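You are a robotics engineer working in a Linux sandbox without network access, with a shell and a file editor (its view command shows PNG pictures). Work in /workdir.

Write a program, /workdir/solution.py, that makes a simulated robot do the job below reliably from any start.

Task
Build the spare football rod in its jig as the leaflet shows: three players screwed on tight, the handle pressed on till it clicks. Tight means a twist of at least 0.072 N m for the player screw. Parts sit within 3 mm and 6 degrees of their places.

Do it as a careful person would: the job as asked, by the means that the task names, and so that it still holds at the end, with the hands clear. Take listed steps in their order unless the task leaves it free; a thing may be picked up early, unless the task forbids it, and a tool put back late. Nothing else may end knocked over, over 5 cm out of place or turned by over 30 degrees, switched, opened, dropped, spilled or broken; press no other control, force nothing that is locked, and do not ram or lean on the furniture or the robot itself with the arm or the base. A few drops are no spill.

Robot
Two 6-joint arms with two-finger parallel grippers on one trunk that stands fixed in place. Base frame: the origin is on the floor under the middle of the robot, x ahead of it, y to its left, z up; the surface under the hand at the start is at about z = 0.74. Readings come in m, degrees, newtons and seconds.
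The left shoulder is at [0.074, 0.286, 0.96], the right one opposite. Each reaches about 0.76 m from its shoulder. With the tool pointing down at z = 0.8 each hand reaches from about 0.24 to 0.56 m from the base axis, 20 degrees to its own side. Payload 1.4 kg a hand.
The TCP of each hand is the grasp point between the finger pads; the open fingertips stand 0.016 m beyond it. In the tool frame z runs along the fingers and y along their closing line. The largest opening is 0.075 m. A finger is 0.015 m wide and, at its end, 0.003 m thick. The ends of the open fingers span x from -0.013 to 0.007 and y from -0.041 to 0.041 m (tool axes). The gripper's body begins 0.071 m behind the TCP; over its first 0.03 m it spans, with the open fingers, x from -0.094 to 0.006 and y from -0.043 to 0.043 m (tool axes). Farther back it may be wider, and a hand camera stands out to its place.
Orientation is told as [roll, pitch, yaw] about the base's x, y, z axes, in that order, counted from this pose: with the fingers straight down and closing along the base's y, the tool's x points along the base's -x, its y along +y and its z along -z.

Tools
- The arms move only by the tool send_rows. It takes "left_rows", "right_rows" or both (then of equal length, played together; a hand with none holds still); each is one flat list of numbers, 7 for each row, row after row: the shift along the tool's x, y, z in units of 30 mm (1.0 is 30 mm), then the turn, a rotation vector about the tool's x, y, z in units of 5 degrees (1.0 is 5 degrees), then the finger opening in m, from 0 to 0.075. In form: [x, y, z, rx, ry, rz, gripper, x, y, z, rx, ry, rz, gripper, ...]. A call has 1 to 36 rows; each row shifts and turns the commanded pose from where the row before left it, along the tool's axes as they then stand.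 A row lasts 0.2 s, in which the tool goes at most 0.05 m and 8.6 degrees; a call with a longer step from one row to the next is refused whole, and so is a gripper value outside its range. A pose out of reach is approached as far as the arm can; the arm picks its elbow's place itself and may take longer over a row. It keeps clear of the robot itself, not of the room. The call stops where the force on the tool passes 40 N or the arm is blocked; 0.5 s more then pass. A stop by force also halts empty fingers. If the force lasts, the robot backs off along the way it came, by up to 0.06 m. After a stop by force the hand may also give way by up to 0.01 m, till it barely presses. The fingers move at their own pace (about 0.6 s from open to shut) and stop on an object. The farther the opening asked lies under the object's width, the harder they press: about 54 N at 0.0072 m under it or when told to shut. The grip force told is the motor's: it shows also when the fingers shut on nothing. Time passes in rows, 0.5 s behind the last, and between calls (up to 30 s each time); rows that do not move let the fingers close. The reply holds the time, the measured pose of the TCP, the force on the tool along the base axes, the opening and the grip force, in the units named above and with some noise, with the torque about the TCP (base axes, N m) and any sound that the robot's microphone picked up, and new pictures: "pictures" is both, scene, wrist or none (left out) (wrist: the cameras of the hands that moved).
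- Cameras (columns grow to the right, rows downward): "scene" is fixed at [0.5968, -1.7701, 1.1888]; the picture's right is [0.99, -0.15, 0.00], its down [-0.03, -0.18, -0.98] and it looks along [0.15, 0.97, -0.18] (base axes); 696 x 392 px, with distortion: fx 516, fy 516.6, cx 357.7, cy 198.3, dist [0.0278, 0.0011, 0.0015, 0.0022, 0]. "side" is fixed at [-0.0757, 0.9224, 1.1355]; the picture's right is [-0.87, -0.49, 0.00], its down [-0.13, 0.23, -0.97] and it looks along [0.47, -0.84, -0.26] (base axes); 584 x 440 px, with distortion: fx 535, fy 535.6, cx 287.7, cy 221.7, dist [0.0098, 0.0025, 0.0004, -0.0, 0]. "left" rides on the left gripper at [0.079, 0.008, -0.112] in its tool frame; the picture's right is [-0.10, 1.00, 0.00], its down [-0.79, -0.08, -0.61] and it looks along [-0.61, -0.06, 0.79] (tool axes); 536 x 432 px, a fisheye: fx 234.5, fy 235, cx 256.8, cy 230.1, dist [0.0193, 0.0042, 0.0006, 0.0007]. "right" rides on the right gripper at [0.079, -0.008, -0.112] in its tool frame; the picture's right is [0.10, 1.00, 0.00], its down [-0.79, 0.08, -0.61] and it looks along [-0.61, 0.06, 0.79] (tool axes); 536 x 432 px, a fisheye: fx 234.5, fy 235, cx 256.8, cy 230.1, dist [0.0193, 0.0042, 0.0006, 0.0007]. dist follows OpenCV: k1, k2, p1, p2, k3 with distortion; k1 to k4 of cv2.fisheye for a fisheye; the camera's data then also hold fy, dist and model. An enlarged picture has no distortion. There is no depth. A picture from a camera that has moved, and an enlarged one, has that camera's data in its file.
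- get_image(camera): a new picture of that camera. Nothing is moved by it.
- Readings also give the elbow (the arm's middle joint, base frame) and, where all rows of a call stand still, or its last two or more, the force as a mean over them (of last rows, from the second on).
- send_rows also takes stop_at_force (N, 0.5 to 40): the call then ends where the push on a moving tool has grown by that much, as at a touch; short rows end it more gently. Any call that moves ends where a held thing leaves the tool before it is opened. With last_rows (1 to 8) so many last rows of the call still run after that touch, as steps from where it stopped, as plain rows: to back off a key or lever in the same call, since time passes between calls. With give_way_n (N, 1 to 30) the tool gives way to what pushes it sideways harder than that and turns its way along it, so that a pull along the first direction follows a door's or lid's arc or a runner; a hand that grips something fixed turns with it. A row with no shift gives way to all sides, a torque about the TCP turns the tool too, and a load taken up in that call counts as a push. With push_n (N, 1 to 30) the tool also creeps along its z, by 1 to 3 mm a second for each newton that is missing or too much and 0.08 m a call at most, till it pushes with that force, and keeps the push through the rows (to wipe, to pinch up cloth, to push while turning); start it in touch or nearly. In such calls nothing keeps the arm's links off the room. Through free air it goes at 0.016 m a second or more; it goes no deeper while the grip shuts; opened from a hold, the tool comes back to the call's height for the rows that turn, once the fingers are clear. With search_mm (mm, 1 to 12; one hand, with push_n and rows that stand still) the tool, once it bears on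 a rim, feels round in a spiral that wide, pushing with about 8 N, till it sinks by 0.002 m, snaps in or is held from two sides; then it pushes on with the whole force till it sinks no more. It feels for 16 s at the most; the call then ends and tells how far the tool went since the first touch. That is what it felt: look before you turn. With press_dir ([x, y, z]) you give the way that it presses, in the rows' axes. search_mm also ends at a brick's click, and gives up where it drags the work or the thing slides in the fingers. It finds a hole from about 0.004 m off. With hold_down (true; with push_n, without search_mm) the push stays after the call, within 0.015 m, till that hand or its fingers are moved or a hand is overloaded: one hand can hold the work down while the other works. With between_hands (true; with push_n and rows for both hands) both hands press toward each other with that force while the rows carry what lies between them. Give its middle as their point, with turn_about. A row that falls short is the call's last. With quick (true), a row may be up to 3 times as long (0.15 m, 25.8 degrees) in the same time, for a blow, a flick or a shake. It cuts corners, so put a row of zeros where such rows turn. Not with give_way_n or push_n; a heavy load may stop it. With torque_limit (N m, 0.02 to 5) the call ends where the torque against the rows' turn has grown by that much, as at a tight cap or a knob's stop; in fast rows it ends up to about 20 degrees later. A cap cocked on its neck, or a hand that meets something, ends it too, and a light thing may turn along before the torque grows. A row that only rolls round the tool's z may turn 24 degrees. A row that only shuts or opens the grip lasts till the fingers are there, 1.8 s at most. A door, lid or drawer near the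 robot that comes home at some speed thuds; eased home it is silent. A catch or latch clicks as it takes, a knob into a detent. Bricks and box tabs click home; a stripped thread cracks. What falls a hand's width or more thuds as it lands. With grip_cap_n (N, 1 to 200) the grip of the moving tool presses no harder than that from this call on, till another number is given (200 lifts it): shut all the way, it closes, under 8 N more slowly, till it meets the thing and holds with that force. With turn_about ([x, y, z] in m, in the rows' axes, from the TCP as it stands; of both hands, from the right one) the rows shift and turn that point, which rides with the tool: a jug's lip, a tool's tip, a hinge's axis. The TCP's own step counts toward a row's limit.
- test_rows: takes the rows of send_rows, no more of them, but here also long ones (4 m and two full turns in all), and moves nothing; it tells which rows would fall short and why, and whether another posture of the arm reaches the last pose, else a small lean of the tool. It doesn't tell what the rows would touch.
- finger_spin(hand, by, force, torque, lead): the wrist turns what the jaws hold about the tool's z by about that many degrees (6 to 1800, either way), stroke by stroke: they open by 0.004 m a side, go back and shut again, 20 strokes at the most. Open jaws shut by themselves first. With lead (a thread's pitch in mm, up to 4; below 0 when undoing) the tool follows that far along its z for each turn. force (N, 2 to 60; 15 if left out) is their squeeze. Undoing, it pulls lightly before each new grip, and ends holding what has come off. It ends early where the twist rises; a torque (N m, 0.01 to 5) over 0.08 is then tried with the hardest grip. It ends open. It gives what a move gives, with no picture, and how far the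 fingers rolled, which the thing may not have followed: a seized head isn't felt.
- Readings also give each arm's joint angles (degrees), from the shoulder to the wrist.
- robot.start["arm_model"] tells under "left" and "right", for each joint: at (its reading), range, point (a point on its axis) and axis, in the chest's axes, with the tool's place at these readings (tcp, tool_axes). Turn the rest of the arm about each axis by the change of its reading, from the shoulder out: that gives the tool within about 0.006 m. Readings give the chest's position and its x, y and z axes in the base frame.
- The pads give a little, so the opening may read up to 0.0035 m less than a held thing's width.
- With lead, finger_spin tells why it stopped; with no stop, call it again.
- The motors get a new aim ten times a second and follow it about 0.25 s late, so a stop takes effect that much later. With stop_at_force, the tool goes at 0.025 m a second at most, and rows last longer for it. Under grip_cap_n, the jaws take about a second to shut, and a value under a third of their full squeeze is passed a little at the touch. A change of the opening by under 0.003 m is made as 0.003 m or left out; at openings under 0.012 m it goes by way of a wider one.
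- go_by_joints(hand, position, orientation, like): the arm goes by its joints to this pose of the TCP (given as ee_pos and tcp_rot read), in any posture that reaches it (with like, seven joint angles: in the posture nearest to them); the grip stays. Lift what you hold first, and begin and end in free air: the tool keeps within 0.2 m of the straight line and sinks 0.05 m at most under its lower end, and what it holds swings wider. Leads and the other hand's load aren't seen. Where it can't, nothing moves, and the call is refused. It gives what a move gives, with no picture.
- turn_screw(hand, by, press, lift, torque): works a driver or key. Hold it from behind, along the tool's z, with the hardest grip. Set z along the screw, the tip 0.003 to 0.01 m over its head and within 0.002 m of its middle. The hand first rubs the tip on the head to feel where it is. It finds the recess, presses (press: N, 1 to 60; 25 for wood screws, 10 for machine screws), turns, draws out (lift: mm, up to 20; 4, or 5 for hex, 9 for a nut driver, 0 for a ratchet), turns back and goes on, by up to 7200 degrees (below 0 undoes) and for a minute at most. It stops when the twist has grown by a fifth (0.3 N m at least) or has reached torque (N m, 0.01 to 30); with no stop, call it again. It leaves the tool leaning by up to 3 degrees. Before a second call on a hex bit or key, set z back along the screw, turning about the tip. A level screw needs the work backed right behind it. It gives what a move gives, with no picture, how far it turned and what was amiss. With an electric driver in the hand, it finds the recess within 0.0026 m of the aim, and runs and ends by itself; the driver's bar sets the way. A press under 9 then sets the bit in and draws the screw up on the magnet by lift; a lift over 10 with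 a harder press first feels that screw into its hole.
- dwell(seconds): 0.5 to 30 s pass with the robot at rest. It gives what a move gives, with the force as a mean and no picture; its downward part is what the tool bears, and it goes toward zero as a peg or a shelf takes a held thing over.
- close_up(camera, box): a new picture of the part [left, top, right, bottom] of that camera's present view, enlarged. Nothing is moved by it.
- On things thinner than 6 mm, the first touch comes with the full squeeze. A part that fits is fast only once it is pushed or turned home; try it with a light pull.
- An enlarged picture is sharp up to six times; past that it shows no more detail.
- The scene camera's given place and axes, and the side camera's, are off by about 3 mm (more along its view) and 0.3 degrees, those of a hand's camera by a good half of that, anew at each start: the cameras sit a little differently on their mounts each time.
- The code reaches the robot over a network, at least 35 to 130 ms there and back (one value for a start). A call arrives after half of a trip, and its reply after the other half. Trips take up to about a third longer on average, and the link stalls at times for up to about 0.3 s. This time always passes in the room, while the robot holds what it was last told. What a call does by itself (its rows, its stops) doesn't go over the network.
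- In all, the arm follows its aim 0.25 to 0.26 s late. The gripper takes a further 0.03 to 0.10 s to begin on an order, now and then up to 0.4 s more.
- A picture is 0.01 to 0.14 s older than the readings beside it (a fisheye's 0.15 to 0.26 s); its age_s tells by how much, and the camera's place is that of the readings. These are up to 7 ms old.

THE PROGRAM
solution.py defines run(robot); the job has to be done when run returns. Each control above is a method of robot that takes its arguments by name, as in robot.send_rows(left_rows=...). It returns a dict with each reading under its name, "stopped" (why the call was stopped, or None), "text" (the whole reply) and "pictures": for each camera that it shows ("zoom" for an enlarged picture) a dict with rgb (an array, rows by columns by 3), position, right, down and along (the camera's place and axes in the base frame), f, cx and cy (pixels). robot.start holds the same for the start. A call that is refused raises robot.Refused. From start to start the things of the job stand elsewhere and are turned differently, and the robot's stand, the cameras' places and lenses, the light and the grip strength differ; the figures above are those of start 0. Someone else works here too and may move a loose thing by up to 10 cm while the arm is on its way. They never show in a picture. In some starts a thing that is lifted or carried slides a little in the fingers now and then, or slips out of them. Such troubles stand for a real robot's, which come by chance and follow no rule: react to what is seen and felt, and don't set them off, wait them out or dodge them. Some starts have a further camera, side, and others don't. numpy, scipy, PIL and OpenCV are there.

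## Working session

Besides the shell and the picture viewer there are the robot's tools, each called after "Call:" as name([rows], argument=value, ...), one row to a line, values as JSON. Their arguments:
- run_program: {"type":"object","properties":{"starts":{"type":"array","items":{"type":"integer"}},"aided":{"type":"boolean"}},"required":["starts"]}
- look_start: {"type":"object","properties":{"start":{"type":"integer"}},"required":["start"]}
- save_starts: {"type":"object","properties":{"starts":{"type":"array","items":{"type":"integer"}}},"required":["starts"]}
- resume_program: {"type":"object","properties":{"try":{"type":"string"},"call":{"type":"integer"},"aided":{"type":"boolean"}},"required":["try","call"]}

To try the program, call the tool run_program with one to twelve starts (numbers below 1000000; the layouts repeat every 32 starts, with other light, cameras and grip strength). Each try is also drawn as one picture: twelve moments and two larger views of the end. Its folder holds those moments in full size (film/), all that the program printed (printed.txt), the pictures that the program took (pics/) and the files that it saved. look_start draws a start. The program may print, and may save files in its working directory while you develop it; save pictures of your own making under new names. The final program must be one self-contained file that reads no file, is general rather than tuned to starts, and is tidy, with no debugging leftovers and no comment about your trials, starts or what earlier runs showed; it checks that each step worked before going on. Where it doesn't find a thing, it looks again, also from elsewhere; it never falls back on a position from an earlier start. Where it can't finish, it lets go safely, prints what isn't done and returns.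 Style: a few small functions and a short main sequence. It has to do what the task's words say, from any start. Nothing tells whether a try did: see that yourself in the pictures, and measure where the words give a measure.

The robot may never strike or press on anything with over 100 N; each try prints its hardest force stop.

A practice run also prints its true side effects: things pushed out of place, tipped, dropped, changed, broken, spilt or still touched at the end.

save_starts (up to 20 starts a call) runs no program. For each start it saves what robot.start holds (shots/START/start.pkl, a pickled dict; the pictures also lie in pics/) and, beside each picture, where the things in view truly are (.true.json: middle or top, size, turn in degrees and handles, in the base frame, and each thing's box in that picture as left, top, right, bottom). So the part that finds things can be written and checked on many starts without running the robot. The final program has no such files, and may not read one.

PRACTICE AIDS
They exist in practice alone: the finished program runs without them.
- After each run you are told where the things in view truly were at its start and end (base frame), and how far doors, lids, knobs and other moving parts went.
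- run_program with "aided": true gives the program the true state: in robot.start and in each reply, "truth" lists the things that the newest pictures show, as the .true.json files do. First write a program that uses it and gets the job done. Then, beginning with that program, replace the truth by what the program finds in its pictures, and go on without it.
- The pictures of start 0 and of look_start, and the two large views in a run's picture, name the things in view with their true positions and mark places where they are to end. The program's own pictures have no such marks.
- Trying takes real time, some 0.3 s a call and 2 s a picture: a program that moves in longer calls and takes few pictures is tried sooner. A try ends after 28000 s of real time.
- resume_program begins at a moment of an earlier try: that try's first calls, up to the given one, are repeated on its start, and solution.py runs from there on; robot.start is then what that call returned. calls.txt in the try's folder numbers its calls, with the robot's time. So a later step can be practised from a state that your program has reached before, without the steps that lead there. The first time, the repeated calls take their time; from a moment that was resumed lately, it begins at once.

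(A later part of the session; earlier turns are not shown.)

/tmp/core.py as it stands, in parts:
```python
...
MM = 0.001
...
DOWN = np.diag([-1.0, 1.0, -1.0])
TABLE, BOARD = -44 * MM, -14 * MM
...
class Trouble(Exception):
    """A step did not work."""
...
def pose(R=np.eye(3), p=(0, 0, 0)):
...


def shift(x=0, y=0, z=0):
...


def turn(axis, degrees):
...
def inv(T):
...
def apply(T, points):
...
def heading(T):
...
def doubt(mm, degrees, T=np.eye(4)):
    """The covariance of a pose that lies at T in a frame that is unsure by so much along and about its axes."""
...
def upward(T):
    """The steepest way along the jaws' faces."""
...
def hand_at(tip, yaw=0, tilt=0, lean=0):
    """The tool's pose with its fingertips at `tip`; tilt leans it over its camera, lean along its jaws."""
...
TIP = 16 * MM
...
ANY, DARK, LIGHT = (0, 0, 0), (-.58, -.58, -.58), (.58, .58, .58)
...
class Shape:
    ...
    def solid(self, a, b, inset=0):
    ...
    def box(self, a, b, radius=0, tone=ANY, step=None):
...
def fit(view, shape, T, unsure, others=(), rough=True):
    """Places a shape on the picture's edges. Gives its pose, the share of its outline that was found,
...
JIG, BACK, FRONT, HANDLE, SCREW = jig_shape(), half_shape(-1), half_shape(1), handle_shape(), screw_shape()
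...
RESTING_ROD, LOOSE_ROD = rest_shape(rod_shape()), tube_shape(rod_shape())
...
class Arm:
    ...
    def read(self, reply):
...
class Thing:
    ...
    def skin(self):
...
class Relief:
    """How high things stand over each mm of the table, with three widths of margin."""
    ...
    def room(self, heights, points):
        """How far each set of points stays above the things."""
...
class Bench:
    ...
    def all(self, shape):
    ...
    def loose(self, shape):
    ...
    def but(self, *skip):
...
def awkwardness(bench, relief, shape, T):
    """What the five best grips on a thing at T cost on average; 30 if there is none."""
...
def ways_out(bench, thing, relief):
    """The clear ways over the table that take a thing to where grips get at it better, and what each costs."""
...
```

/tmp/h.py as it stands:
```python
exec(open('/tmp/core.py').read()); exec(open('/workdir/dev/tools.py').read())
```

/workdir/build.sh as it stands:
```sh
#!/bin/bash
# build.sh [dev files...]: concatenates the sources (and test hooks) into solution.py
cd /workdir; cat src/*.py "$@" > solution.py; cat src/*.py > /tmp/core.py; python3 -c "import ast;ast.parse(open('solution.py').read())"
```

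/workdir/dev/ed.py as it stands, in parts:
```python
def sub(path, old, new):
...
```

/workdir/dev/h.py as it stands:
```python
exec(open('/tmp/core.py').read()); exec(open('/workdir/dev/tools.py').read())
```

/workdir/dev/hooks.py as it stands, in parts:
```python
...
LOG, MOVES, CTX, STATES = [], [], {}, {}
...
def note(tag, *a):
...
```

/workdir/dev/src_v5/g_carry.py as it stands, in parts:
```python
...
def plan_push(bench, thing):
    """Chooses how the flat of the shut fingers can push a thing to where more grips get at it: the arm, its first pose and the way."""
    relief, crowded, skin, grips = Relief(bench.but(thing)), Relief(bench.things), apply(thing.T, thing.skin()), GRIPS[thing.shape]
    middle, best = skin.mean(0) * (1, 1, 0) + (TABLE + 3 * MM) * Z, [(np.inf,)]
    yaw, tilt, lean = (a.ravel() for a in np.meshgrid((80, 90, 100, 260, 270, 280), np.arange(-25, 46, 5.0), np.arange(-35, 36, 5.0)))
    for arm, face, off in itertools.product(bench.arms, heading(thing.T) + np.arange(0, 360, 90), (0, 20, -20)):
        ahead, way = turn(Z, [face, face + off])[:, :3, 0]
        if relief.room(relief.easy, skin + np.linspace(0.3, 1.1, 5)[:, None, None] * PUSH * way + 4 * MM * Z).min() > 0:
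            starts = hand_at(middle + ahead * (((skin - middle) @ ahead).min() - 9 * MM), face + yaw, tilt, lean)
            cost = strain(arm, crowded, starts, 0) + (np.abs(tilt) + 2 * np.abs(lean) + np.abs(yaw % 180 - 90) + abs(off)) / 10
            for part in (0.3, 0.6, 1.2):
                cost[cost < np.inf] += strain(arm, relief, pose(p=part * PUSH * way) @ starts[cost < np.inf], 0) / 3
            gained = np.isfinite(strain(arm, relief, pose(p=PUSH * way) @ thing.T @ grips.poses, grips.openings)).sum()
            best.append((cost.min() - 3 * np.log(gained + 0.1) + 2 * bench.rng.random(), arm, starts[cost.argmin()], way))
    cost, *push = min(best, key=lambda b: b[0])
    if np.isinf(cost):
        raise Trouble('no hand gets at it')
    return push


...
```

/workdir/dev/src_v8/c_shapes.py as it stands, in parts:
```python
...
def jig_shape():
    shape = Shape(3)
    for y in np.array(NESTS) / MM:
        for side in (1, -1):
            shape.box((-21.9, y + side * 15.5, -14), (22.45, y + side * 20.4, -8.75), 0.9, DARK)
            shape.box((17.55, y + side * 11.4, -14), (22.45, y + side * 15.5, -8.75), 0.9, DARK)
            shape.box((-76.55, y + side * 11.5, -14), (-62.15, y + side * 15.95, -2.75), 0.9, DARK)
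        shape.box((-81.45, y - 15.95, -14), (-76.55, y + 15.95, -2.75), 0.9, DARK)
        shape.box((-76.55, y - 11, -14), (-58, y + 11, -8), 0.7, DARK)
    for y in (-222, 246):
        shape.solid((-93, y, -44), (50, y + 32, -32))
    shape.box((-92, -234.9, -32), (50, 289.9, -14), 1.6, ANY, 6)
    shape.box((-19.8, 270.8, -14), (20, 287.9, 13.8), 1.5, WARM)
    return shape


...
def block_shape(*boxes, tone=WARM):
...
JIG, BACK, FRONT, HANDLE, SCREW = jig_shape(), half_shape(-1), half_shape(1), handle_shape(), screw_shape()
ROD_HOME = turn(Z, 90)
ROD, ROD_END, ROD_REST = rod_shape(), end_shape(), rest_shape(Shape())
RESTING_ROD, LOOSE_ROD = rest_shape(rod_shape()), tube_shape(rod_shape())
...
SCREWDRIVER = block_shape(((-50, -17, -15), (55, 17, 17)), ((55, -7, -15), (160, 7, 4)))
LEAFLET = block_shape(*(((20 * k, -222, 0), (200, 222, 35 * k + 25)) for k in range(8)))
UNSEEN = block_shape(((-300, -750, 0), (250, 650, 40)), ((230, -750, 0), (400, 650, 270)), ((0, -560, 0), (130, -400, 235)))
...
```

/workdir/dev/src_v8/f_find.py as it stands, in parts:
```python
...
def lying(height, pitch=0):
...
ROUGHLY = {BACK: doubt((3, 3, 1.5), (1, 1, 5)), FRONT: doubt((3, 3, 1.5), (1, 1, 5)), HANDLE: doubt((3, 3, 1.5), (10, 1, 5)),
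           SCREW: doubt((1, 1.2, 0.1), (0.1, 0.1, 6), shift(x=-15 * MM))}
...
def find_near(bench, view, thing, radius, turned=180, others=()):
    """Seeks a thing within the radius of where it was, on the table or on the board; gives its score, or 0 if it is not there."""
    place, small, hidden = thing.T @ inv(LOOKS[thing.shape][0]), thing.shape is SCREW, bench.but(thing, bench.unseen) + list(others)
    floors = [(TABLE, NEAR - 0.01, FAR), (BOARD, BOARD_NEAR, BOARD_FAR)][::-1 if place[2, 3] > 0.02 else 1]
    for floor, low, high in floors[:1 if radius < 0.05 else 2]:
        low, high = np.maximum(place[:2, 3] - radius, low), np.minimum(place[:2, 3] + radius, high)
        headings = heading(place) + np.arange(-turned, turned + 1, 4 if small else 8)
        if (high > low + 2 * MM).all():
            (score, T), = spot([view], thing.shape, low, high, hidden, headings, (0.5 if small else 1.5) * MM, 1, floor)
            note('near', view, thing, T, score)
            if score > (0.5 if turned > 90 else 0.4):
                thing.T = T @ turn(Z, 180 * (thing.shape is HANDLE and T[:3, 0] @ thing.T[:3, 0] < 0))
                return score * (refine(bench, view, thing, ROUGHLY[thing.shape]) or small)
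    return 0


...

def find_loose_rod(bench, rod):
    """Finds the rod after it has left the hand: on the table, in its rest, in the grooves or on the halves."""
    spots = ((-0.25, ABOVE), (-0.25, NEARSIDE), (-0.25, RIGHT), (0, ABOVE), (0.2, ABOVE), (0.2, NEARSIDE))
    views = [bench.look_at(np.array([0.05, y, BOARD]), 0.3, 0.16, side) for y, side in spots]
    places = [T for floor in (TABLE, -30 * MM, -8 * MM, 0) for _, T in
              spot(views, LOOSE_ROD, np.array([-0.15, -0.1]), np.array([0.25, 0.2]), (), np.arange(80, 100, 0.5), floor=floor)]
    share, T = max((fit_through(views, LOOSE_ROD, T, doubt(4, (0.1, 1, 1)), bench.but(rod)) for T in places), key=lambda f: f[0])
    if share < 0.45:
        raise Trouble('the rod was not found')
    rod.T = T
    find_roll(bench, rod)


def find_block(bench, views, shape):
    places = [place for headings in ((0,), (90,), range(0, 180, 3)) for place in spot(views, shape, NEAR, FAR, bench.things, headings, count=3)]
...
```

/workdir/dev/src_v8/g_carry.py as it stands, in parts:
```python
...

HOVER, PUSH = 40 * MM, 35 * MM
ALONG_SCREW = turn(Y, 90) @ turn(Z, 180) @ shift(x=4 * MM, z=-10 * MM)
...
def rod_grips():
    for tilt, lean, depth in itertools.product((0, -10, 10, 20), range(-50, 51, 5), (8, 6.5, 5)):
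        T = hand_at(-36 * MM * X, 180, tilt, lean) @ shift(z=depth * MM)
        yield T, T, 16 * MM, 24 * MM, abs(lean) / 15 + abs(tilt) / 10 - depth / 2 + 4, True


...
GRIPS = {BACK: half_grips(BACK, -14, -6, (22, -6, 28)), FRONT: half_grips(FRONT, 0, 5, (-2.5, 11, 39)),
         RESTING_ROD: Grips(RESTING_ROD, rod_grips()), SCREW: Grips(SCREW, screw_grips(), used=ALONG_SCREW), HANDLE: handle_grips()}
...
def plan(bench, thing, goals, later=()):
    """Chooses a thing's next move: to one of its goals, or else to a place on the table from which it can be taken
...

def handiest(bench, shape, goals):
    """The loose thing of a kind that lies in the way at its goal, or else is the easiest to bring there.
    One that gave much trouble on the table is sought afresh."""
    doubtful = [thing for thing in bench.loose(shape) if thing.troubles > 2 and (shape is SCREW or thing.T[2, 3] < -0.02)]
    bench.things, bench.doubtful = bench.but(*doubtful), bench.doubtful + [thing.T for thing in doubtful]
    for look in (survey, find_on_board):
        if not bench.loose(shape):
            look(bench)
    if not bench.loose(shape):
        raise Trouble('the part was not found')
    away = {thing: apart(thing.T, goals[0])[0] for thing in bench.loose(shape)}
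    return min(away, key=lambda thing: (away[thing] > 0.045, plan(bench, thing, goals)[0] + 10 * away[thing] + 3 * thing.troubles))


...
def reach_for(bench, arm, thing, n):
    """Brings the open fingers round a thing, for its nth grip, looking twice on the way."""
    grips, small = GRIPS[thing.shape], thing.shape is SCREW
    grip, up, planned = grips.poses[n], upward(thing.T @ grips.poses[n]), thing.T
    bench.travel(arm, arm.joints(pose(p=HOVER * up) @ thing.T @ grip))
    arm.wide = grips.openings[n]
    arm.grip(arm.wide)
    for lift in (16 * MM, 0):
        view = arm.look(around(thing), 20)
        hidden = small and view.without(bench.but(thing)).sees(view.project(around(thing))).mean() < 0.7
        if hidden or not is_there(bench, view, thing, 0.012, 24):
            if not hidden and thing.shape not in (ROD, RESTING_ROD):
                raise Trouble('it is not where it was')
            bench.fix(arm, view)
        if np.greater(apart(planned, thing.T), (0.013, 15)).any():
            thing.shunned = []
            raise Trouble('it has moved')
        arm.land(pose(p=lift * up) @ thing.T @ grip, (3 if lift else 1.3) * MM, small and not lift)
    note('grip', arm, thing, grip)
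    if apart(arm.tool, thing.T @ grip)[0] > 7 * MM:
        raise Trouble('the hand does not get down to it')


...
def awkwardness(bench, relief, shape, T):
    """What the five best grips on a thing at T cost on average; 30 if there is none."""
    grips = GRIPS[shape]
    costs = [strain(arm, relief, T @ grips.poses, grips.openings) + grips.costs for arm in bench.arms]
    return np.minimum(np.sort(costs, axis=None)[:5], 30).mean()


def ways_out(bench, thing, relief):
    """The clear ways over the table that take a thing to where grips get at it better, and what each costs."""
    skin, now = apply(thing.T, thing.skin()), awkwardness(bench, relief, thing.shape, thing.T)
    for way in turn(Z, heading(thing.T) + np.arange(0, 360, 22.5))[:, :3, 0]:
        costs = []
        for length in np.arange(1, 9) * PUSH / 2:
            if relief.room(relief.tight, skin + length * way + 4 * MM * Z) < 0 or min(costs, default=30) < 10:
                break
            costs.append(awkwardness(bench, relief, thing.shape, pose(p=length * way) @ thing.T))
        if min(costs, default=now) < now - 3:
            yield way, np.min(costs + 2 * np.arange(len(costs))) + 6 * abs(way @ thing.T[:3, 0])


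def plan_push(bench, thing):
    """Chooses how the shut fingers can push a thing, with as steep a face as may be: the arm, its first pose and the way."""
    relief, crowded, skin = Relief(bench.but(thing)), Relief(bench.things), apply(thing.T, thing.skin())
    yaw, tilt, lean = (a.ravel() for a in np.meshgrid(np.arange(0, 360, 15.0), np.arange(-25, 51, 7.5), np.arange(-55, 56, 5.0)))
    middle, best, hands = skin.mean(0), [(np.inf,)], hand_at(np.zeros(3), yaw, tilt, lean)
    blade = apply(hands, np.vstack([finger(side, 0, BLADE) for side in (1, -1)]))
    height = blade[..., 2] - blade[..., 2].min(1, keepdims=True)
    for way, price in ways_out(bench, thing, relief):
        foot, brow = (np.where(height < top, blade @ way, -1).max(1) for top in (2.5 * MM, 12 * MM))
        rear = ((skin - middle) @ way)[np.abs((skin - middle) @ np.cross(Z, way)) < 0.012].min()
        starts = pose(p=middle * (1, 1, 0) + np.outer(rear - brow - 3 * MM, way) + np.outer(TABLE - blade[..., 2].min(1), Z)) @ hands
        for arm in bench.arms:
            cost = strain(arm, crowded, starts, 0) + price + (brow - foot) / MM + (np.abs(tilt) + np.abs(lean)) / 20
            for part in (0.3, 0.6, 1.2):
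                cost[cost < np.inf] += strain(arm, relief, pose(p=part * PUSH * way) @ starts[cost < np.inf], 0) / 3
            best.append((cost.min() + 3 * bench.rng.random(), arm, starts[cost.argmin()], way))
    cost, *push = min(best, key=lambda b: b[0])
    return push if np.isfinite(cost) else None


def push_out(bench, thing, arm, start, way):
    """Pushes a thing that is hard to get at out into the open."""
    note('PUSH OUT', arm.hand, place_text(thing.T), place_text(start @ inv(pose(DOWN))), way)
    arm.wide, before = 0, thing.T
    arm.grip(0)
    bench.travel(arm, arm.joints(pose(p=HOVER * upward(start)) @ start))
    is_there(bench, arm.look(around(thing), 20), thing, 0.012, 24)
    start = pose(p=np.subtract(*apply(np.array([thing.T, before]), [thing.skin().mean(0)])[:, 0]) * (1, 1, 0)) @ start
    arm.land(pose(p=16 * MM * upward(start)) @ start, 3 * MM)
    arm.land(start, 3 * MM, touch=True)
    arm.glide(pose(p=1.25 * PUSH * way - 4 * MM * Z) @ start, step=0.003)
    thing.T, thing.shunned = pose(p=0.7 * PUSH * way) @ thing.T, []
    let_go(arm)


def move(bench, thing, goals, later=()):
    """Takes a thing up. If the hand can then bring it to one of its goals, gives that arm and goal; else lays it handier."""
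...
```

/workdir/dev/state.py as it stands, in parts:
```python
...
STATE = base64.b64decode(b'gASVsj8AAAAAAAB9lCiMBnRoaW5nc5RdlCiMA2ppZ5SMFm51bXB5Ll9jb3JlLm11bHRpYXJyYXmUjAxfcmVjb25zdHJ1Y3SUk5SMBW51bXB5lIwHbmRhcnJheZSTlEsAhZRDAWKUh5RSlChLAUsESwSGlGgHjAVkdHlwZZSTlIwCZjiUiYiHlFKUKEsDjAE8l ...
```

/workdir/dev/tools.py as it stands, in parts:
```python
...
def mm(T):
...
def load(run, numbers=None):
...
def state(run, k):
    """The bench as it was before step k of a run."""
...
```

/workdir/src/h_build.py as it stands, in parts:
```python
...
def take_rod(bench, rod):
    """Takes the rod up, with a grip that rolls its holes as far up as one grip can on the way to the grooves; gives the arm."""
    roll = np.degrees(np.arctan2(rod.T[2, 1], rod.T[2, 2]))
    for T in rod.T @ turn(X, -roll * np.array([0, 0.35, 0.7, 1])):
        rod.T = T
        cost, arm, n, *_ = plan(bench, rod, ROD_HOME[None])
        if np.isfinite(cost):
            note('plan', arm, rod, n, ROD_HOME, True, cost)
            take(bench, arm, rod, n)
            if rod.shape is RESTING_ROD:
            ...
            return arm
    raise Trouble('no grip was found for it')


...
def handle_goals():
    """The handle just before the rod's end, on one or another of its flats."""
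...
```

View /tmp/a.png

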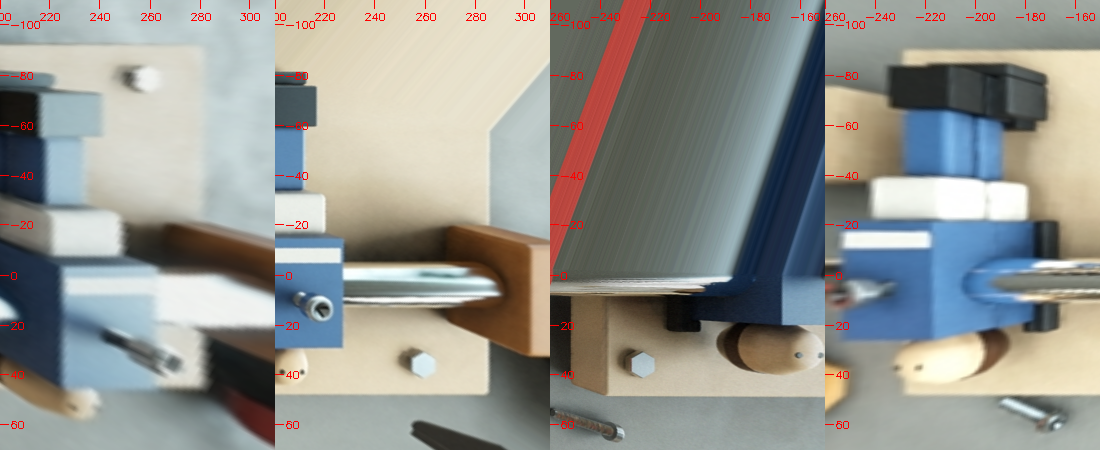

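```bash
cd /workdir; cat dev/ed.py; cat > /tmp/ed1.py <<'E'
exec(open('/workdir/dev/ed.py').read())
sub('src/c_shapes.py', """    shape.box((-92, -234.9, -32), (50, 289.9, -14), 1.6, ANY, 6)
""", """    for x, y in itertools.product((-78, 36), (-221, 264)):
        shape.solid((x - 6, y - 6, -14), (x + 6, y + 6, -10.5))
    shape.box((-92, -234.9, -32), (50, 289.9, -14), 1.6, ANY, 6)
""")
sub('src/c_shapes.py', """LEAFLET = block""", """HANDLE_ROOM = block_shape(((-80, -55, -15), (80, 55, 15)))
LEAFLET = block""")
sub('src/f_find.py', """            if score > (0.5 if turned > 90 else 0.4):
""", """            dull = small and floor == TABLE and score > 0.33 and fit(view, SCREW, T, ROUGHLY[SCREW], hidden)[1] > 0.62
            if dull or score > (0.5 if turned > 90 else 0.4):
""")
sub('src/f_find.py', """        raise Trouble('the rod was not found')
    rod.T = T
""", """        raise Trouble('the rod was not found')
    if is_on_table(T):
        flat = shift(*T[:2, 3]) @ turn(Z, heading(T)) @ lying(8)
        T = fit(views[3], LOOSE_ROD, flat, doubt((1, 3, 0.1), (0.1, 0.01, 0.3)), bench.but(rod))[0]
    rod.T = T
""")
sub('src/f_find.py', """def find_loose_rod(bench, rod):""", """def is_on_table(T):
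    return T[2, 3] < TABLE + 10.5 * MM


def find_loose_rod(bench, rod):""")
sub('src/g_carry.py', """    for tilt, lean, depth in itertools.product((0, -10, 10, 20), range(-50, 51, 5), (8, 6.5, 5)):
        T = hand_at(-36 * MM * X, 180, tilt, lean) @ shift(z=depth * MM)
        yield T, T, 16 * MM, 24 * MM, abs(lean) / 15 + abs(tilt) / 10 - depth / 2 + 4, True
""", """    \"\"\"The shallow grips, with the corners of the pads, serve for a rod that lies far out on the table.\"\"\"
    for tilt, lean, depth in itertools.product((0, -10, 10, 20, 30, 40), range(-50, 51, 5), (8, 6.5, 5, 3.5, 2, 0.5, -1)):
        T = hand_at(-36 * MM * X, 180, tilt, lean) @ shift(z=depth * MM)
        if depth + abs(tilt) / 10 > 2.4:
            yield T, T, 16 * MM, 24 * MM, abs(lean) / 15 + abs(tilt) / 10 - depth / 2 + 4 + 10 * (depth < 5), True
""")
sub('src/g_carry.py', """    if not bench.loose(shape):
        raise Trouble('the part was not found')
""", """    bench.things += [] if bench.loose(shape) else doubtful
    if not bench.loose(shape):
        if shape is SCREW and bench.surveys % 2:
            uncover(bench)
        raise Trouble('the part was not found')
""")
sub('src/g_carry.py', """def handiest(bench, shape, goals):""", """def uncover(bench):
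    \"\"\"Lays the handle elsewhere: a screw may have rolled under its bulge.\"\"\"
    for handle in bench.loose(HANDLE):
        move(bench, handle, handle_goals(), [Thing(HANDLE_ROOM, handle.T)])


def handiest(bench, shape, goals):""")
sub('src/g_carry.py', """(3 if lift else 1.3) * MM, small and not lift)""", """(3 if lift else 1.3) * MM, low and not lift)""")
sub('src/g_carry.py', """    grip, up, planned = grips.poses[n], upward(thing.T @ grips.poses[n]), thing.T
""", """    grip, up, planned = grips.poses[n], upward(thing.T @ grips.poses[n]), thing.T
    low = small or thing.shape is ROD and is_on_table(thing.T)
""")
sub('src/g_carry.py', """    \"\"\"What the five best grips on a thing at T cost on average; 30 if there is none.\"\"\"""", """    \"\"\"What the best few grips on a thing at T cost; 30 if there is none.\"\"\"""")
sub('src/g_carry.py', """    return np.minimum(np.sort(costs, axis=None)[:5], 30).mean()""", """    return np.minimum(np.sort(costs, axis=None)[:5], 30) @ (0.4, 0.3, 0.1, 0.1, 0.1)""")
sub('src/g_carry.py', """    skin, now = apply(thing.T, thing.skin()), awk""", """    skin, now = apply(thing.T, thing.skin() * (1, 0.7, 1)), awk""")
sub('src/g_carry.py', """        for length in np.arange(1, 9) * PUSH / 2:""", """        for length in np.arange(1, 7) * PUSH:""")
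sub('src/g_carry.py', """np.min(costs + 2 * np.arange(len(costs)))""", """np.min(costs + 3 * np.arange(len(costs)))""")
sub('src/g_carry.py', """HOVER, PUSH = 40 * MM, 35 * MM""", """HOVER, PUSH = 40 * MM, 25 * MM""")
sub('src/g_carry.py', """for part in (0.3, 0.6, 1.2):""", """for part in (0.4, 0.85, 1.7):""")
sub('src/g_carry.py', """pose(p=1.25 * PUSH * way""", """pose(p=1.75 * PUSH * way""")
sub('src/g_carry.py', """pose(p=0.7 * PUSH * way)""", """pose(p=PUSH * way)""")
sub('src/h_build.py', """    \"\"\"Takes the rod up, with a grip that rolls its holes as far up as one grip can on the way to the grooves; gives the arm.\"\"\"
""", """    \"\"\"Takes the rod up, with a grip that rolls its holes as far up as one grip can on the way to the grooves; gives the arm.
    A rod that lies where no grip gets at it is pushed out for the next try.\"\"\"
""")
sub('src/h_build.py', """    for T in rod.T @ turn(X, -roll * np.array([0, 0.35, 0.7, 1])):""", """    for limit, T in itertools.product((14, np.inf), rod.T @ turn(X, -roll * np.array([0, 0.35, 0.7, 1]))):""")
sub('src/h_build.py', """        if np.isfinite(cost):
            note('plan', arm, rod""", """        if cost < limit:
            note('plan', arm, rod""")
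sub('src/h_build.py', """    raise Trouble('no grip was found for it')""", """    push = is_on_table(rod.T) and plan_push(bench, rod)
    if push:
        push_out(bench, rod, *push)
    raise Trouble('no grip was found for it')""")
E
python3 /tmp/ed1.py && ./build.sh; sed -i 's/0.7 \* PUSH \* way/PUSH * way/' dev/t_push.py
cat > dev/t_scoop.py <<'E'
exec(open('/workdir/dev/h.py').read())
import time as _t
def txt(H): return Rotation.from_matrix((H @ inv(pose(DOWN)))[:3, :3]).as_euler('yxz', degrees=True).round()
for run, k, xs in (('052_start102', 206, (58, 70, 90, 112, 163, 168, 174, 182, 195, 205)), ('052_start100', 206, (58, 80, 122, 130, 179, 186, 195)), ('042_start39', 206, (58, 66, 75, 86, 135, 145, 160)))[int(sys.argv[1])::2]:
    b = state(run, k); rod = b.all(ROD)[0]; rest = b.all(ROD_REST)[0]; T0 = rod.T
    print(run, 'rod', mm(T0), 'rest', mm(rest.T))
    for x in xs:
        rod.T = shift(x*MM, T0[1,3]) @ turn(Z, heading(rest.T) if x > 80 else 90) @ lying(8); text = ''; t0 = _t.time()
        for _ in range(4):
            cost, arm, n, *_ = plan(b, rod, ROD_HOME[None]); g = GRIPS[ROD]
            if np.isfinite(cost):
                text += ' GRIP %.1f %s %s depth %.1f' % (cost, arm.hand, txt(g.poses[n]), np.dot(apply(g.poses[n], TIP*Z) + 36*MM*X, g.poses[n][:3,2]) / MM); break
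            push = plan_push(b, rod)
            if not push: text += ' NO PUSH'; break
            a, start, way = push; rod.T = pose(p=PUSH*way) @ rod.T
            text += ' push %s %s %.0f;' % (a.hand[0], txt(start), np.degrees(np.arctan2(way[1], way[0])))
        print(' ', x, '%.0fs' % (_t.time()-t0), text, flush=True)
E
(python3 dev/t_scoop.py 0 > /tmp/o0 2>&1 &  python3 dev/t_scoop.py 1 > /tmp/o1 2>&1; wait); cat /tmp/o0 /tmp/o1
```

```text
def sub(path, old, new):
    s=open(path).read(); assert s.count(old)==1,(path,old,s.count(old)); open(path,'w').write(s.replace(old,new))
def between_(path, a, b, new):
    s=open(path).read(); i=s.index(a); j=s.index(b,i); open(path,'w').write(s[:i]+new+s[j:])
052_start102 rod [181.8  48.3 -38.8  -0.4   0.4  86.4] rest [138.9  51.4 -22.4  -0.3  -0.1  85.8]
  58 1s  NO PUSH
  70 0s  GRIP 23.6 left [-40.   0. 180.] depth 3.5
  90 0s  GRIP 5.5 left [-20.  10. 180.] depth 5.0
  112 0s  GRIP 14.6 left [-10.  20. 180.] depth 3.5
  163 1s  push l [ 10. -45.  90.] 153; NO PUSH
  168 0s  NO PUSH
  174 0s  GRIP 22.3 left [-30.  25. 180.] depth 0.5
  182 2s  push r [  3.  25. -90.] 86; push r [  3.  25. -90.] 86; push r [  3.  25. -90.] 86; push r [  3.  30. -75.] 86;
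  195 0s  NO PUSH
  205 0s  NO PUSH
042_start39 rod [143.   88.    0.7  -0.    0.1  90.6] rest [111.1  90.1 -21.4  -0.1  -0.3  90. ]
  58 1s  NO PUSH
  66 1s  NO PUSH
  75 0s  GRIP 3.0 left [-10.   5. 180.] depth 5.0
  86 0s  GRIP 2.2 left [  0.  10. 180.] depth 5.0
  135 1s  NO PUSH
  145 0s  GRIP 16.1 left [  0.  20. 180.] depth 3.5
  160 0s  GRIP 15.7 left [-10.  25. 180.] depth 2.0
052_start100 rod [122.7  41.4 -37.   -0.    0.   89.4] rest [155.5  66.2 -22.2  -0.2  -0.4  89.1]
  58 0s  NO PUSH
  80 0s  GRIP 9.1 left [  0.  15. 180.] depth 5.0
  122 0s  GRIP 15.5 left [-10.  20. 180.] depth 3.5
  130 0s  GRIP 15.7 left [-10.  25. 180.] depth 2.0
  179 1s  NO PUSH
  186 0s  NO PUSH
  195 0s  NO PUSH
```

```bash
cd /workdir; cat > /tmp/ed2.py <<'E'
exec(open('/workdir/dev/ed.py').read())
sub('src/g_carry.py', "(8, 6.5, 5, 3.5, 2, 0.5, -1)):", "(8, 6.5, 5, 3.5, 2, 0.5, -1, -2.5)):")
sub('src/g_carry.py', "if depth + abs(tilt) / 10 > 2.4:", "if depth + abs(tilt) / 10 > 0.4:")
sub('src/g_carry.py', """            if relief.room(relief.tight, skin + length * way + 4 * MM * Z) < 0 or min(costs, default=30) < 10:""",
"""            passed = skin + np.outer(length - np.arange(4) * PUSH / 4, way)[:, None] + 4 * MM * Z
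            if relief.room(relief.tight, passed).min() < 0 or min(costs, default=30) < 10:""")
sub('src/g_carry.py', """np.outer(TABLE - blade[..., 2].min(1), Z)) @ hands""", """np.outer(floor - blade[..., 2].min(1), Z)) @ hands""")
sub('src/g_carry.py', """    height = blade[..., 2] - blade[..., 2].min(1, keepdims=True)
""", """    height, floor = blade[..., 2] - blade[..., 2].min(1, keepdims=True), TABLE + 4.5 * MM * (thing.shape is ROD)
""")
E
python3 /tmp/ed2.py && ./build.sh; (python3 dev/t_scoop.py 0 > /tmp/o0 2>&1 &  python3 dev/t_scoop.py 1 > /tmp/o1 2>&1; wait); cat /tmp/o0 /tmp/o1; ls /tmp/bad1.pkl;  (python3 dev/t_push.py 0 > /tmp/o0 2>&1 &  python3 dev/t_push.py 1 > /tmp/o1 2>&1; wait); cat /tmp/o0 /tmp/o1
```

```text
052_start102 rod [181.8  48.3 -38.8  -0.4   0.4  86.4] rest [138.9  51.4 -22.4  -0.3  -0.1  85.8]
  58 1s  NO PUSH
  70 0s  GRIP 23.6 left [-40.   0. 180.] depth 3.5
  90 0s  GRIP 5.5 left [-20.  10. 180.] depth 5.0
  112 0s  GRIP 14.6 left [-10.  20. 180.] depth 3.5
  163 1s  push l [   2.   30. -120.] 41; GRIP 18.6 left [  0.  35. 180.] depth 0.5
  168 1s  push l [   2.   30. -120.] 63; GRIP 17.5 left [  0.  35. 180.] depth 0.5
  174 0s  GRIP 18.9 left [-20.  30. 180.] depth -1.0
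  182 0s  GRIP 20.2 left [  0.  35. 180.] depth 0.5
  195 0s  GRIP 25.6 left [-30.  35. 180.] depth -2.5
  205 0s  NO PUSH
042_start39 rod [143.   88.    0.7  -0.    0.1  90.6] rest [111.1  90.1 -21.4  -0.1  -0.3  90. ]
  58 1s  NO PUSH
  66 1s  NO PUSH
  75 0s  GRIP 3.0 left [-10.   5. 180.] depth 5.0
  86 0s  GRIP 2.2 left [  0.  10. 180.] depth 5.0
  135 1s  NO PUSH
  145 0s  GRIP 14.7 left [  0.  25. 180.] depth 2.0
  160 0s  GRIP 15.0 left [  0.  30. 180.] depth 2.0
052_start100 rod [122.7  41.4 -37.   -0.    0.   89.4] rest [155.5  66.2 -22.2  -0.2  -0.4  89.1]
  58 0s  NO PUSH
  80 0s  GRIP 9.1 left [  0.  15. 180.] depth 5.0
  122 0s  GRIP 15.0 left [  0.  30. 180.] depth 2.0
  130 0s  GRIP 15.0 left [  0.  30. 180.] depth 2.0
  179 1s  push l [  10.   35. -120.] 67; GRIP 24.5 left [-30.  30. 180.] depth -1.0
  186 1s  push l [  10.   35. -120.] 67; GRIP 20.6 left [-30.  35. 180.] depth -2.5
  195 0s  GRIP 20.6 left [-30.  35. 180.] depth -2.5
/tmp/bad1.pkl
19  232 -299   89 r0.00 5s  [30] r [-43. -45.  75.] 156; [30] r [-42. -35.  75.] 156; [11]
19  200 -226   89 r0.00 5s  [30] r [-20. -50.  90.] -91; [30] r [  3. -45. 120.] -91; [16]
14 -101 -141 -110 r0.00 3s  [19] l [   2.   25. -105.] 92; [18]
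15  187  -63 -142 r0.00 7s  [30] l [ -5. -55.  60.] -120; [21] l [  3. -50.  75.] -97; [20] l [  3. -50.  75.] -97; [17]
15  102 -543  291 r0.59 2s  [30] r [-27.  50. -30.] -24; [13]
15  169 -493  290 r0.63 2s  [30] NO PUSH
15  198  -89  326 r0.69 8s  [30] r [ -5.  45. -75.] 101; [30] r [ -5.  45. -75.] 101; [25] r [-13.  50. -75.] 101; [20] l [   2.   50. -105.] 79; [17]
15  171 -515  113 r0.64 2s  [30] NO PUSH
19  183 -221   65 r0.00 8s  [19] r [  3.  45. -75.] 155; [25] r [  2.  45. -60.] 155; [19] r [  2.  45. -45.] 155; [15]
15  165  -79 -142 r0.00 9s  [22] l [  3. -45.  75.] -74; [20] l [  3. -50.  75.] -97; [23] r [ -5. -35. 120.] -52; [19] r [ -5. -45.  90.] -97; [19]
17   64  -41   75 r0.00 0s  [8]
14  138 -477  139 r0.59 3s  [30] NO PUSH
15  216 -530  139 r0.69 3s  [30] NO PUSH
15  151 -445  116 r0.61 2s  [30] NO PUSH
15  235 -488  285 r0.70 2s  [30] NO PUSH
15   62  -90  264 r0.57 7s  [30] r [-35.  -5.  90.] 84; [30] r [-28. -10.  90.] 84; [30] l [-35.   5. -90.] -73; [13]
```

```bash
cd /workdir; cat > mkstates.py <<'E'
import sys,base64,pickle
out=[]
for a in sys.argv[1:]:
    run,k,*u=a.split(':')
    s=pickle.load(open(f'/workdir/runs/{run}/states.pkl','rb'))[int(k)]
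    out.append((base64.b64encode(s), int(u[0]) if u else None)); print(run,'call',pickle.loads(s)['n'])
open('/workdir/dev/state.py','w').write('''
import base64
MANY = %r
_run2 = run
def run(robot):
    global STATE
    def gap(m):
        return sum(np.linalg.norm(d['told'][:3, 3] - robot.start[d['hand'] + '_ee_pos']) for d in pickle.loads(base64.b64decode(m[0]))['arms'])
    s, CTX['until'] = min(MANY, key=gap); STATE = base64.b64decode(s); print('gap', min(map(gap, MANY)))
    _run2(robot)
''' % out)
E
python3 mkstates.py 052_start102:106:7 052_start103:104:5 052_start100:12:13 && ./build.sh dev/hooks.py dev/state.py; python3 -c "exec(open('solution.py').read())"
```

```text
052_start102 call 289
052_start103 call 255
052_start100 call 715
```

Call:
resume_program(try="052_start102", call=289, aided=true)

```text
start 102: the program ran to its end; ended at 567 s after 71 calls; force stops 0; side effects: none; picture: runs/053_start102/film.png
truly, at the start (base frame, m): drilled steel rod middle [0.632, 0.113, 0.762], turned 86.0 degrees; player back half middle [0.334, 0.409, 0.749], turned 27.0 degrees; player front half middle [0.344, -0.107, 0.747], turned 63.0 degrees; player back half middle [0.344, 0.215, 0.749], turned 78.0 degrees; player front half middle [0.337, -0.213, 0.747], turned -74.0 degrees; player back half middle [0.339, 0.026, 0.749], turned 168.0 degrees; player front half middle [0.438, -0.428, 0.747], turned -145.0 degrees; player screw middle [0.426, -0.338, 0.743], turned -151.0 degrees; player screw middle [0.477, -0.211, 0.743], turned 170.0 degrees; rod handle middle [0.555, -0.205, 0.756], turned -72.0 degrees; screw block middle [0.435, -0.24, 0.75], turned -90.0 degrees; electric cross screwdriver middle [0.55, -0.391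, 0.899], turned 0.0 degrees; way bar (green end pushed in: it drives in; red: o middle [0.55, -0.395, 0.848], slid to 0.005 (shut -0.005, open 0.005); electric cross screwdriver shaft middle [0.55, -0.39, 0.795], turned to -0.0 degrees (shut 0.0, open 360.0); tool block middle [0.55, -0.39, 0.775], turned 0.0 degrees; rod rest middle [0.632, 0.113, 0.751], turned -94.0 degrees
truly, at the end (base frame, m): drilled steel rod middle [0.496, 0.061, 0.784], turned 0.0 degrees; player back half middle [0.475, 0.281, 0.779], turned -90.0 degrees; player front half middle [0.344, -0.107, 0.747], turned 63.0 degrees; player back half middle [0.475, 0.091, 0.779], turned -90.0 degrees; player front half middle [0.337, -0.213, 0.747], turned -74.0 degrees; player back half middle [0.476, -0.099, 0.779], turned -90.0 degrees; player front half middle [0.438, -0.428, 0.747], turned -145.0 degrees; player screw middle [0.426, -0.338, 0.743], turned -151.0 degrees; player screw middle [0.376, -0.26, 0.743], turned 173.0 degrees; rod handle middle [0.555, -0.26, 0.756], turned 60.0 degrees; rod rest middle [0.627, 0.113, 0.751], turned -94.0 degrees; screw block middle [0.435, -0.24, 0.75], turned -90.0 degrees; spare rod leaflet middle [0.814, -0.005, 0.873], turned -83.0 degrees; electric cross screwdriver middle [0.55, -0.391, 0.899], turned 0.0 degrees; way bar (green end pushed in: it drives in; red: o middle [0.55, -0.395, 0.848], slid to 0.005 (shut -0.005, open 0.005); electric cross screwdriver shaft middle [0.55, -0.39, 0.795], turned to -0.0 degrees (shut 0.0, open 360.0)
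truly, parts that move: way bar (green end pushed in: it drives in; red: o slides from -5 (shut) to 5 (open) mm: 5 at the start, 5 to 5 on the way, 5 at the end; electric cross screwdriver shaft turns from 0 (shut) to 360 (open) degrees: -0 at the start, -0 to -0 on the way, -0 at the end
gap 0.0009785902412771767
```

Call:
resume_program(try="052_start103", call=255, aided=true)

```text
start 103: the program ran to its end; ended at 1335 s after 611 calls; force stops 0; side effects: none; picture: runs/054_start103/film.png
truly, at the start (base frame, m): drilled steel rod middle [0.605, 0.24, 0.762], turned 90.0 degrees; player back half middle [0.33, 0.541, 0.749], turned 0.0 degrees; player front half middle [0.356, 0.115, 0.747], turned -10.0 degrees; player back half middle [0.377, 0.261, 0.749], turned -17.0 degrees; player front half middle [0.365, -0.02, 0.747], turned -9.0 degrees; player back half middle [0.655, 0.168, 0.749], turned -180.0 degrees; player front half middle [0.368, -0.337, 0.747], turned -151.0 degrees; player screw middle [0.305, -0.142, 0.743], turned -69.0 degrees; player screw middle [0.502, -0.105, 0.743], turned 7.0 degrees; player screw middle [0.649, -0.056, 0.743], turned -115.0 degrees; rod handle middle [0.593, -0.158, 0.756], turned -73.0 degrees; screw block middle [0.435, -0.14, 0.75], turned -90.0 degrees; electric cross screwdriver middle [0.55, -0.291, 0.899], turned 0.0 degrees; cross screwdriver middle [0.477, 0.537, 0.755], turned 20.0 degrees; way bar (green end pushed in: it drives in; red: o middle [0.55, -0.295, 0.848], slid to 0.005 (shut -0.005, open 0.005); electric cross screwdriver shaft middle [0.55, -0.29, 0.795], turned to -0.0 degrees (shut 0.0, open 360.0)
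truly, at the end (base frame, m): drilled steel rod middle [0.599, 0.24, 0.762], turned -2.0 degrees; player back half middle [0.475, 0.381, 0.779], turned -90.0 degrees; player front half middle [0.356, 0.115, 0.747], turned -10.0 degrees; player back half middle [0.475, 0.0, 0.779], turned -90.0 degrees; player front half middle [0.365, -0.02, 0.747], turned -9.0 degrees; player back half middle [0.628, 0.168, 0.749], turned 178.0 degrees; player front half middle [0.368, -0.337, 0.747], turned -151.0 degrees; player screw middle [0.305, -0.142, 0.743], turned -69.0 degrees; player screw middle [0.502, -0.105, 0.743], turned 7.0 degrees; player screw middle [0.649, -0.056, 0.743], turned -115.0 degrees; rod handle middle [0.593, -0.158, 0.756], turned -73.0 degrees; cross screwdriver middle [0.477, 0.537, 0.755], turned 20.0 degrees; electric cross screwdriver middle [0.55, -0.291, 0.899], turned 0.0 degrees; way bar (green end pushed in: it drives in; red: o middle [0.55, -0.295, 0.848], slid to 0.005 (shut -0.005, open 0.005); electric cross screwdriver shaft middle [0.55, -0.29, 0.795], turned to -0.0 degrees (shut 0.0, open 360.0)
truly, parts that move: way bar (green end pushed in: it drives in; red: o slides from -5 (shut) to 5 (open) mm: 5 at the start, 5 to 5 on the way, 5 at the end; electric cross screwdriver shaft turns from 0 (shut) to 360 (open) degrees: -0 at the start, -0 to -0 on the way, -0 at the end
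gap 0.004469539697475849
the middle back half: no hand gets at it
the middle back half: no hand gets at it
the middle back half: no hand gets at it
the middle back half: no hand gets at it
the middle back half: no hand gets at it
the middle back half: no hand gets at it
the middle back half: no hand gets at it
the middle back half: no hand gets at it
the middle back half: no hand gets at it
the middle back half: no hand gets at it
the middle back half: no hand gets at it
the middle back half: no hand gets at it
undone ['the middle back half']
```

Call:
resume_program(try="052_start100", call=715, aided=true)

```text
start 100: the program ran to its end; ended at 1670 s after 315 calls; force stops 0; side effects: none; picture: runs/055_start100/film.png
truly, at the start (base frame, m): drilled steel rod middle [0.65, 0.127, 0.762], turned 89.0 degrees; player back half middle [0.333, 0.453, 0.749], turned 18.0 degrees; player front half middle [0.361, 0.014, 0.747], turned -109.0 degrees; player back half middle [0.314, 0.296, 0.749], turned 20.0 degrees; player front half middle [0.331, -0.149, 0.747], turned -177.0 degrees; player back half middle [0.349, 0.136, 0.749], turned -110.0 degrees; player front half middle [0.428, -0.367, 0.747], turned -142.0 degrees; rod handle middle [0.554, -0.236, 0.756], turned -64.0 degrees; electric cross screwdriver middle [0.55, -0.391, 0.899], turned 0.0 degrees; way bar (green end pushed in: it drives in; red: o middle [0.55, -0.396, 0.848], slid to 0.005 (shut -0.005, open 0.005); tool block middle [0.55, -0.39, 0.775], turned 0.0 degrees; screw block middle [0.435, -0.24, 0.75], turned -90.0 degrees
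truly, at the end (base frame, m): drilled steel rod middle [0.495, 0.06, 0.784], turned 3.0 degrees; player back half middle [0.475, -0.1, 0.779], turned -90.0 degrees; player front half middle [0.475, 0.281, 0.791], turned -90.0 degrees; player back half middle [0.475, 0.09, 0.779], turned -90.0 degrees; player front half middle [0.474, 0.09, 0.791], turned -90.0 degrees; player back half middle [0.475, 0.28, 0.779], turned -90.0 degrees; player front half middle [0.475, -0.099, 0.791], turned -90.0 degrees; player screw middle [0.495, 0.09, 0.791], turned -16.0 degrees; player screw middle [0.495, -0.1, 0.791], turned 152.0 degrees; rod handle middle [0.427, -0.351, 0.756], turned 29.0 degrees; rod rest middle [0.651, 0.127, 0.751], turned -91.0 degrees; spare rod leaflet middle [0.808, 0.049, 0.873], turned -95.0 degrees; screw block middle [0.435, -0.24, 0.75], turned -90.0 degrees; electric cross screwdriver middle [0.55, -0.391, 0.899], turned 0.0 degrees; way bar (green end pushed in: it drives in; red: o middle [0.55, -0.396, 0.848], slid to 0.005 (shut -0.005, open 0.005); cross screwdriver middle [0.505, 0.474, 0.755], turned -11.0 degrees
truly, parts that move: way bar (green end pushed in: it drives in; red: o slides from -5 (shut) to 5 (open) mm: 5 at the start, 5 to 5 on the way, 5 at the end; electric cross screwdriver shaft turns from 0 (shut) to 360 (open) degrees: -0 at the start, -0 to -0 on the way, -0 at the end
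gap 0.002930645638741277
setting the middle screw: the part was not found
setting the middle screw: the part was not found
```

```bash
cd /workdir; grep -E "TROUBLE|STOPPED|STEP|PUSH|PLAN|END|width|grip off|peck" runs/053_start102/notes.txt | cut -c1-190; echo; grep -E "TROUBLE|STOPPED|STEP|PUSH|PLAN|END" runs/055_start100/notes.txt | cut -c1-190; echo; head -8 runs/054_start103/notes.txt | cut -c1-170
```

```text
[289] STEP 6 the rod clock 457.9 457.9
[318] PLAN 16.5 left rod (177.3 51.0 -36.0 | -33.2 0.0 87.1) grip (-30.2 -0.0 16.0 | 0.0 -20.0 180.0) 0.024 to (0.0 0.0 0.0 | 0.0 0.0 90.0) True
[331] grip off [ 0.9  0.5 -0.2 -0.1  0.   0.3] q [-18.  68.  58.  19. -12.  74.]
[332] width 0.0151
[341] peck 0 [-0.8 -1.  22.3 -0.6 -0.1  0.1] miss [-0.6 -0.8  5. ]
[343] peck 1 [-0.4 -0.2 13.2 -0.3  0.1 -0.2] miss [-0.8 -0.9  5.7]
[346] peck 2 [ 0.4  0.2 12.8 -0.  -0.1 -0.1] miss [-0.7 -0.8  6. ]
[348] peck 3 [-0.3 -0.7  1.7  0.  -0.  -0.1] miss [-0.8 -1.   6.8]
[360] END [-0.2  0.  -0.  -0.6 -0.  -0. ]
[360] STEP 7 the left front half clock 566.9 483.4

[715] STEP 12 setting the middle screw clock 1143.7 1143.7
[781] TROUBLE setting the middle screw the part was not found
[782] STEP 112 setting the middle screw clock 1270.9 1253.5
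[856] PLAN 9.1 right handle (82.5 -350.4 -29.3 | 0.4 -0.7 120.9) grip (23.5 -0.0 8.1 | 0.0 -20.0 180.0) 0.047 to (-65.0 -440.0 -28.5 | 0.0 0.0 -150.0) False
[878] TROUBLE setting the middle screw the part was not found
[881] STEP 212 setting the middle screw clock 1358.5 1430.3
[954] PLAN 13.6 right screw (102.0 -340.4 -39.2 | 0.0 4.3 -35.3) grip (0.3 0.0 12.3 | 0.0 -24.3 0.0) 0.025 to (-147.5 -123.0 -39.2 | 0.0 4.3 60.0) False
[979] PLAN 1.3 left screw (-151.7 -127.8 -39.2 | 0.3 4.3 63.8) grip (0.6 0.0 12.4 | 0.0 26.3 180.0) 0.021 to (0.0 0.0 45.0 | 180.0 66.0 -60.0) True
[1030] END gap 0.004966309736279531
[1030] STEP 13 tightening the left screw clock 1669.7 1608.1

[255] STEP 4 the middle back half clock 361.8 361.8
[257] v0 fix jig 1.00 (-0.5 -1.1 0.0 | -0.2 0.2 0.2) moved [-0.5 -1.1  0.  -0.2  0.2  0.2]
[257] v0 refine back 0.96 (132.7 -42.8 -31.3 | -0.7 -0.9 -92.0) moved [-0.1 -0.   0.1 -0.1 -0.   0. ]
[257] TROUBLE the middle back half no hand gets at it
[258] STEP 104 the middle back half clock 365.0 361.8
[260] v1 fix jig 1.00 (0.4 -0.2 0.0 | -0.1 0.1 0.1) moved [ 0.4 -0.2  0.  -0.1  0.1  0.1]
[260] v1 refine back 0.95 (132.9 -42.6 -31.2 | -0.7 -0.8 -92.1) moved [-0.2  0.1  0.1 -0.   0.  -0. ]
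[260] TROUBLE the middle back half no hand gets at it
```

```bash
cd /workdir; ./build.sh; cat > dev/t_103.py <<'E'
exec(open('/workdir/dev/h.py').read())
def txt(H): return Rotation.from_matrix((H @ inv(pose(DOWN)))[:3, :3]).as_euler('yxz', degrees=True).round()
b = state('052_start103', 4); h = b.loose(BACK)[0]
h.T = shift(160.9*MM, -44.3*MM, -31.1*MM) @ turn(Z, -90.4)
print('before', awkwardness(b, Relief(b.but(h)), BACK, h.T))
b = state('052_start103', 104); h = b.loose(BACK)[0]; rod = b.all(RESTING_ROD)[0]
L = load('054_start103', [0, 1]); R0 = rod.T
for k in (0, 1):
    v = L[k]['view']; v.eye = L[k]['items'][-1][2]
    for unsure in (doubt((4, 4, 0.5), (0.2, 0.2, 0.5)), doubt((5, 7, 1), (0.2, 0.2, 1))):
        T, share, _ = fit(v, RESTING_ROD, R0, unsure, b.but(rod)); print(mm(R0), mm(T), share)
for dx, dz in ((0, 0), (0, 1.2), (-6, 0), (-6, 1.2)):
    rod.T = shift(x=dx*MM) @ R0; H0 = h.T; h.T = shift(z=dz*MM) @ H0; rl = Relief(b.but(h))
    print(dx, dz, 'awk', awkwardness(b, rl, BACK, h.T), [(round(np.degrees(np.arctan2(w[1], w[0]))), round(c)) for w, c in ways_out(b, h, rl)])
    p = plan_push(b, h); print('   ', p and (p[0].hand, txt(p[1]), p[2])); h.T = H0
E
python3 dev/t_103.py
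```

```text
before 13.692062900079783
[110.5  80.  -22.3  -0.6  -0.4  89.9] [104.3  80.1 -22.   -0.3  -0.4  88.5] 0.8042553191489362
[110.5  80.  -22.3  -0.6  -0.4  89.9] [104.3  80.1 -21.8  -0.3  -0.4  88.5] 0.8127659574468085
[110.5  80.  -22.3  -0.6  -0.4  89.9] [104.6  80.3 -21.9  -0.3  -0.4  88.5] 0.8127659574468085
[110.5  80.  -22.3  -0.6  -0.4  89.9] [104.5  80.3 -21.7  -0.2  -0.4  88.5] 0.8127659574468085
0 0 awk 30.0 [(-2, 14)]
    None
0 1.2 awk 30.0 [(-25, 16), (-2, 13), (20, 12)]
    None
-6 0 awk 16.6 [(-70, 17), (-47, 17), (-25, 15), (-2, 12), (20, 11), (43, 13), (65, 15), (88, 15)]
    ('left', array([-27.,  20., -90.]), array([0.036, 0.999, 0.   ]))
-6 1.2 awk 16.6 [(-70, 15), (-47, 17), (-25, 14), (-2, 12), (20, 11), (43, 13), (65, 14), (88, 13)]
    ('left', array([-27.,  20., -90.]), array([0.036, 0.999, 0.   ]))
```

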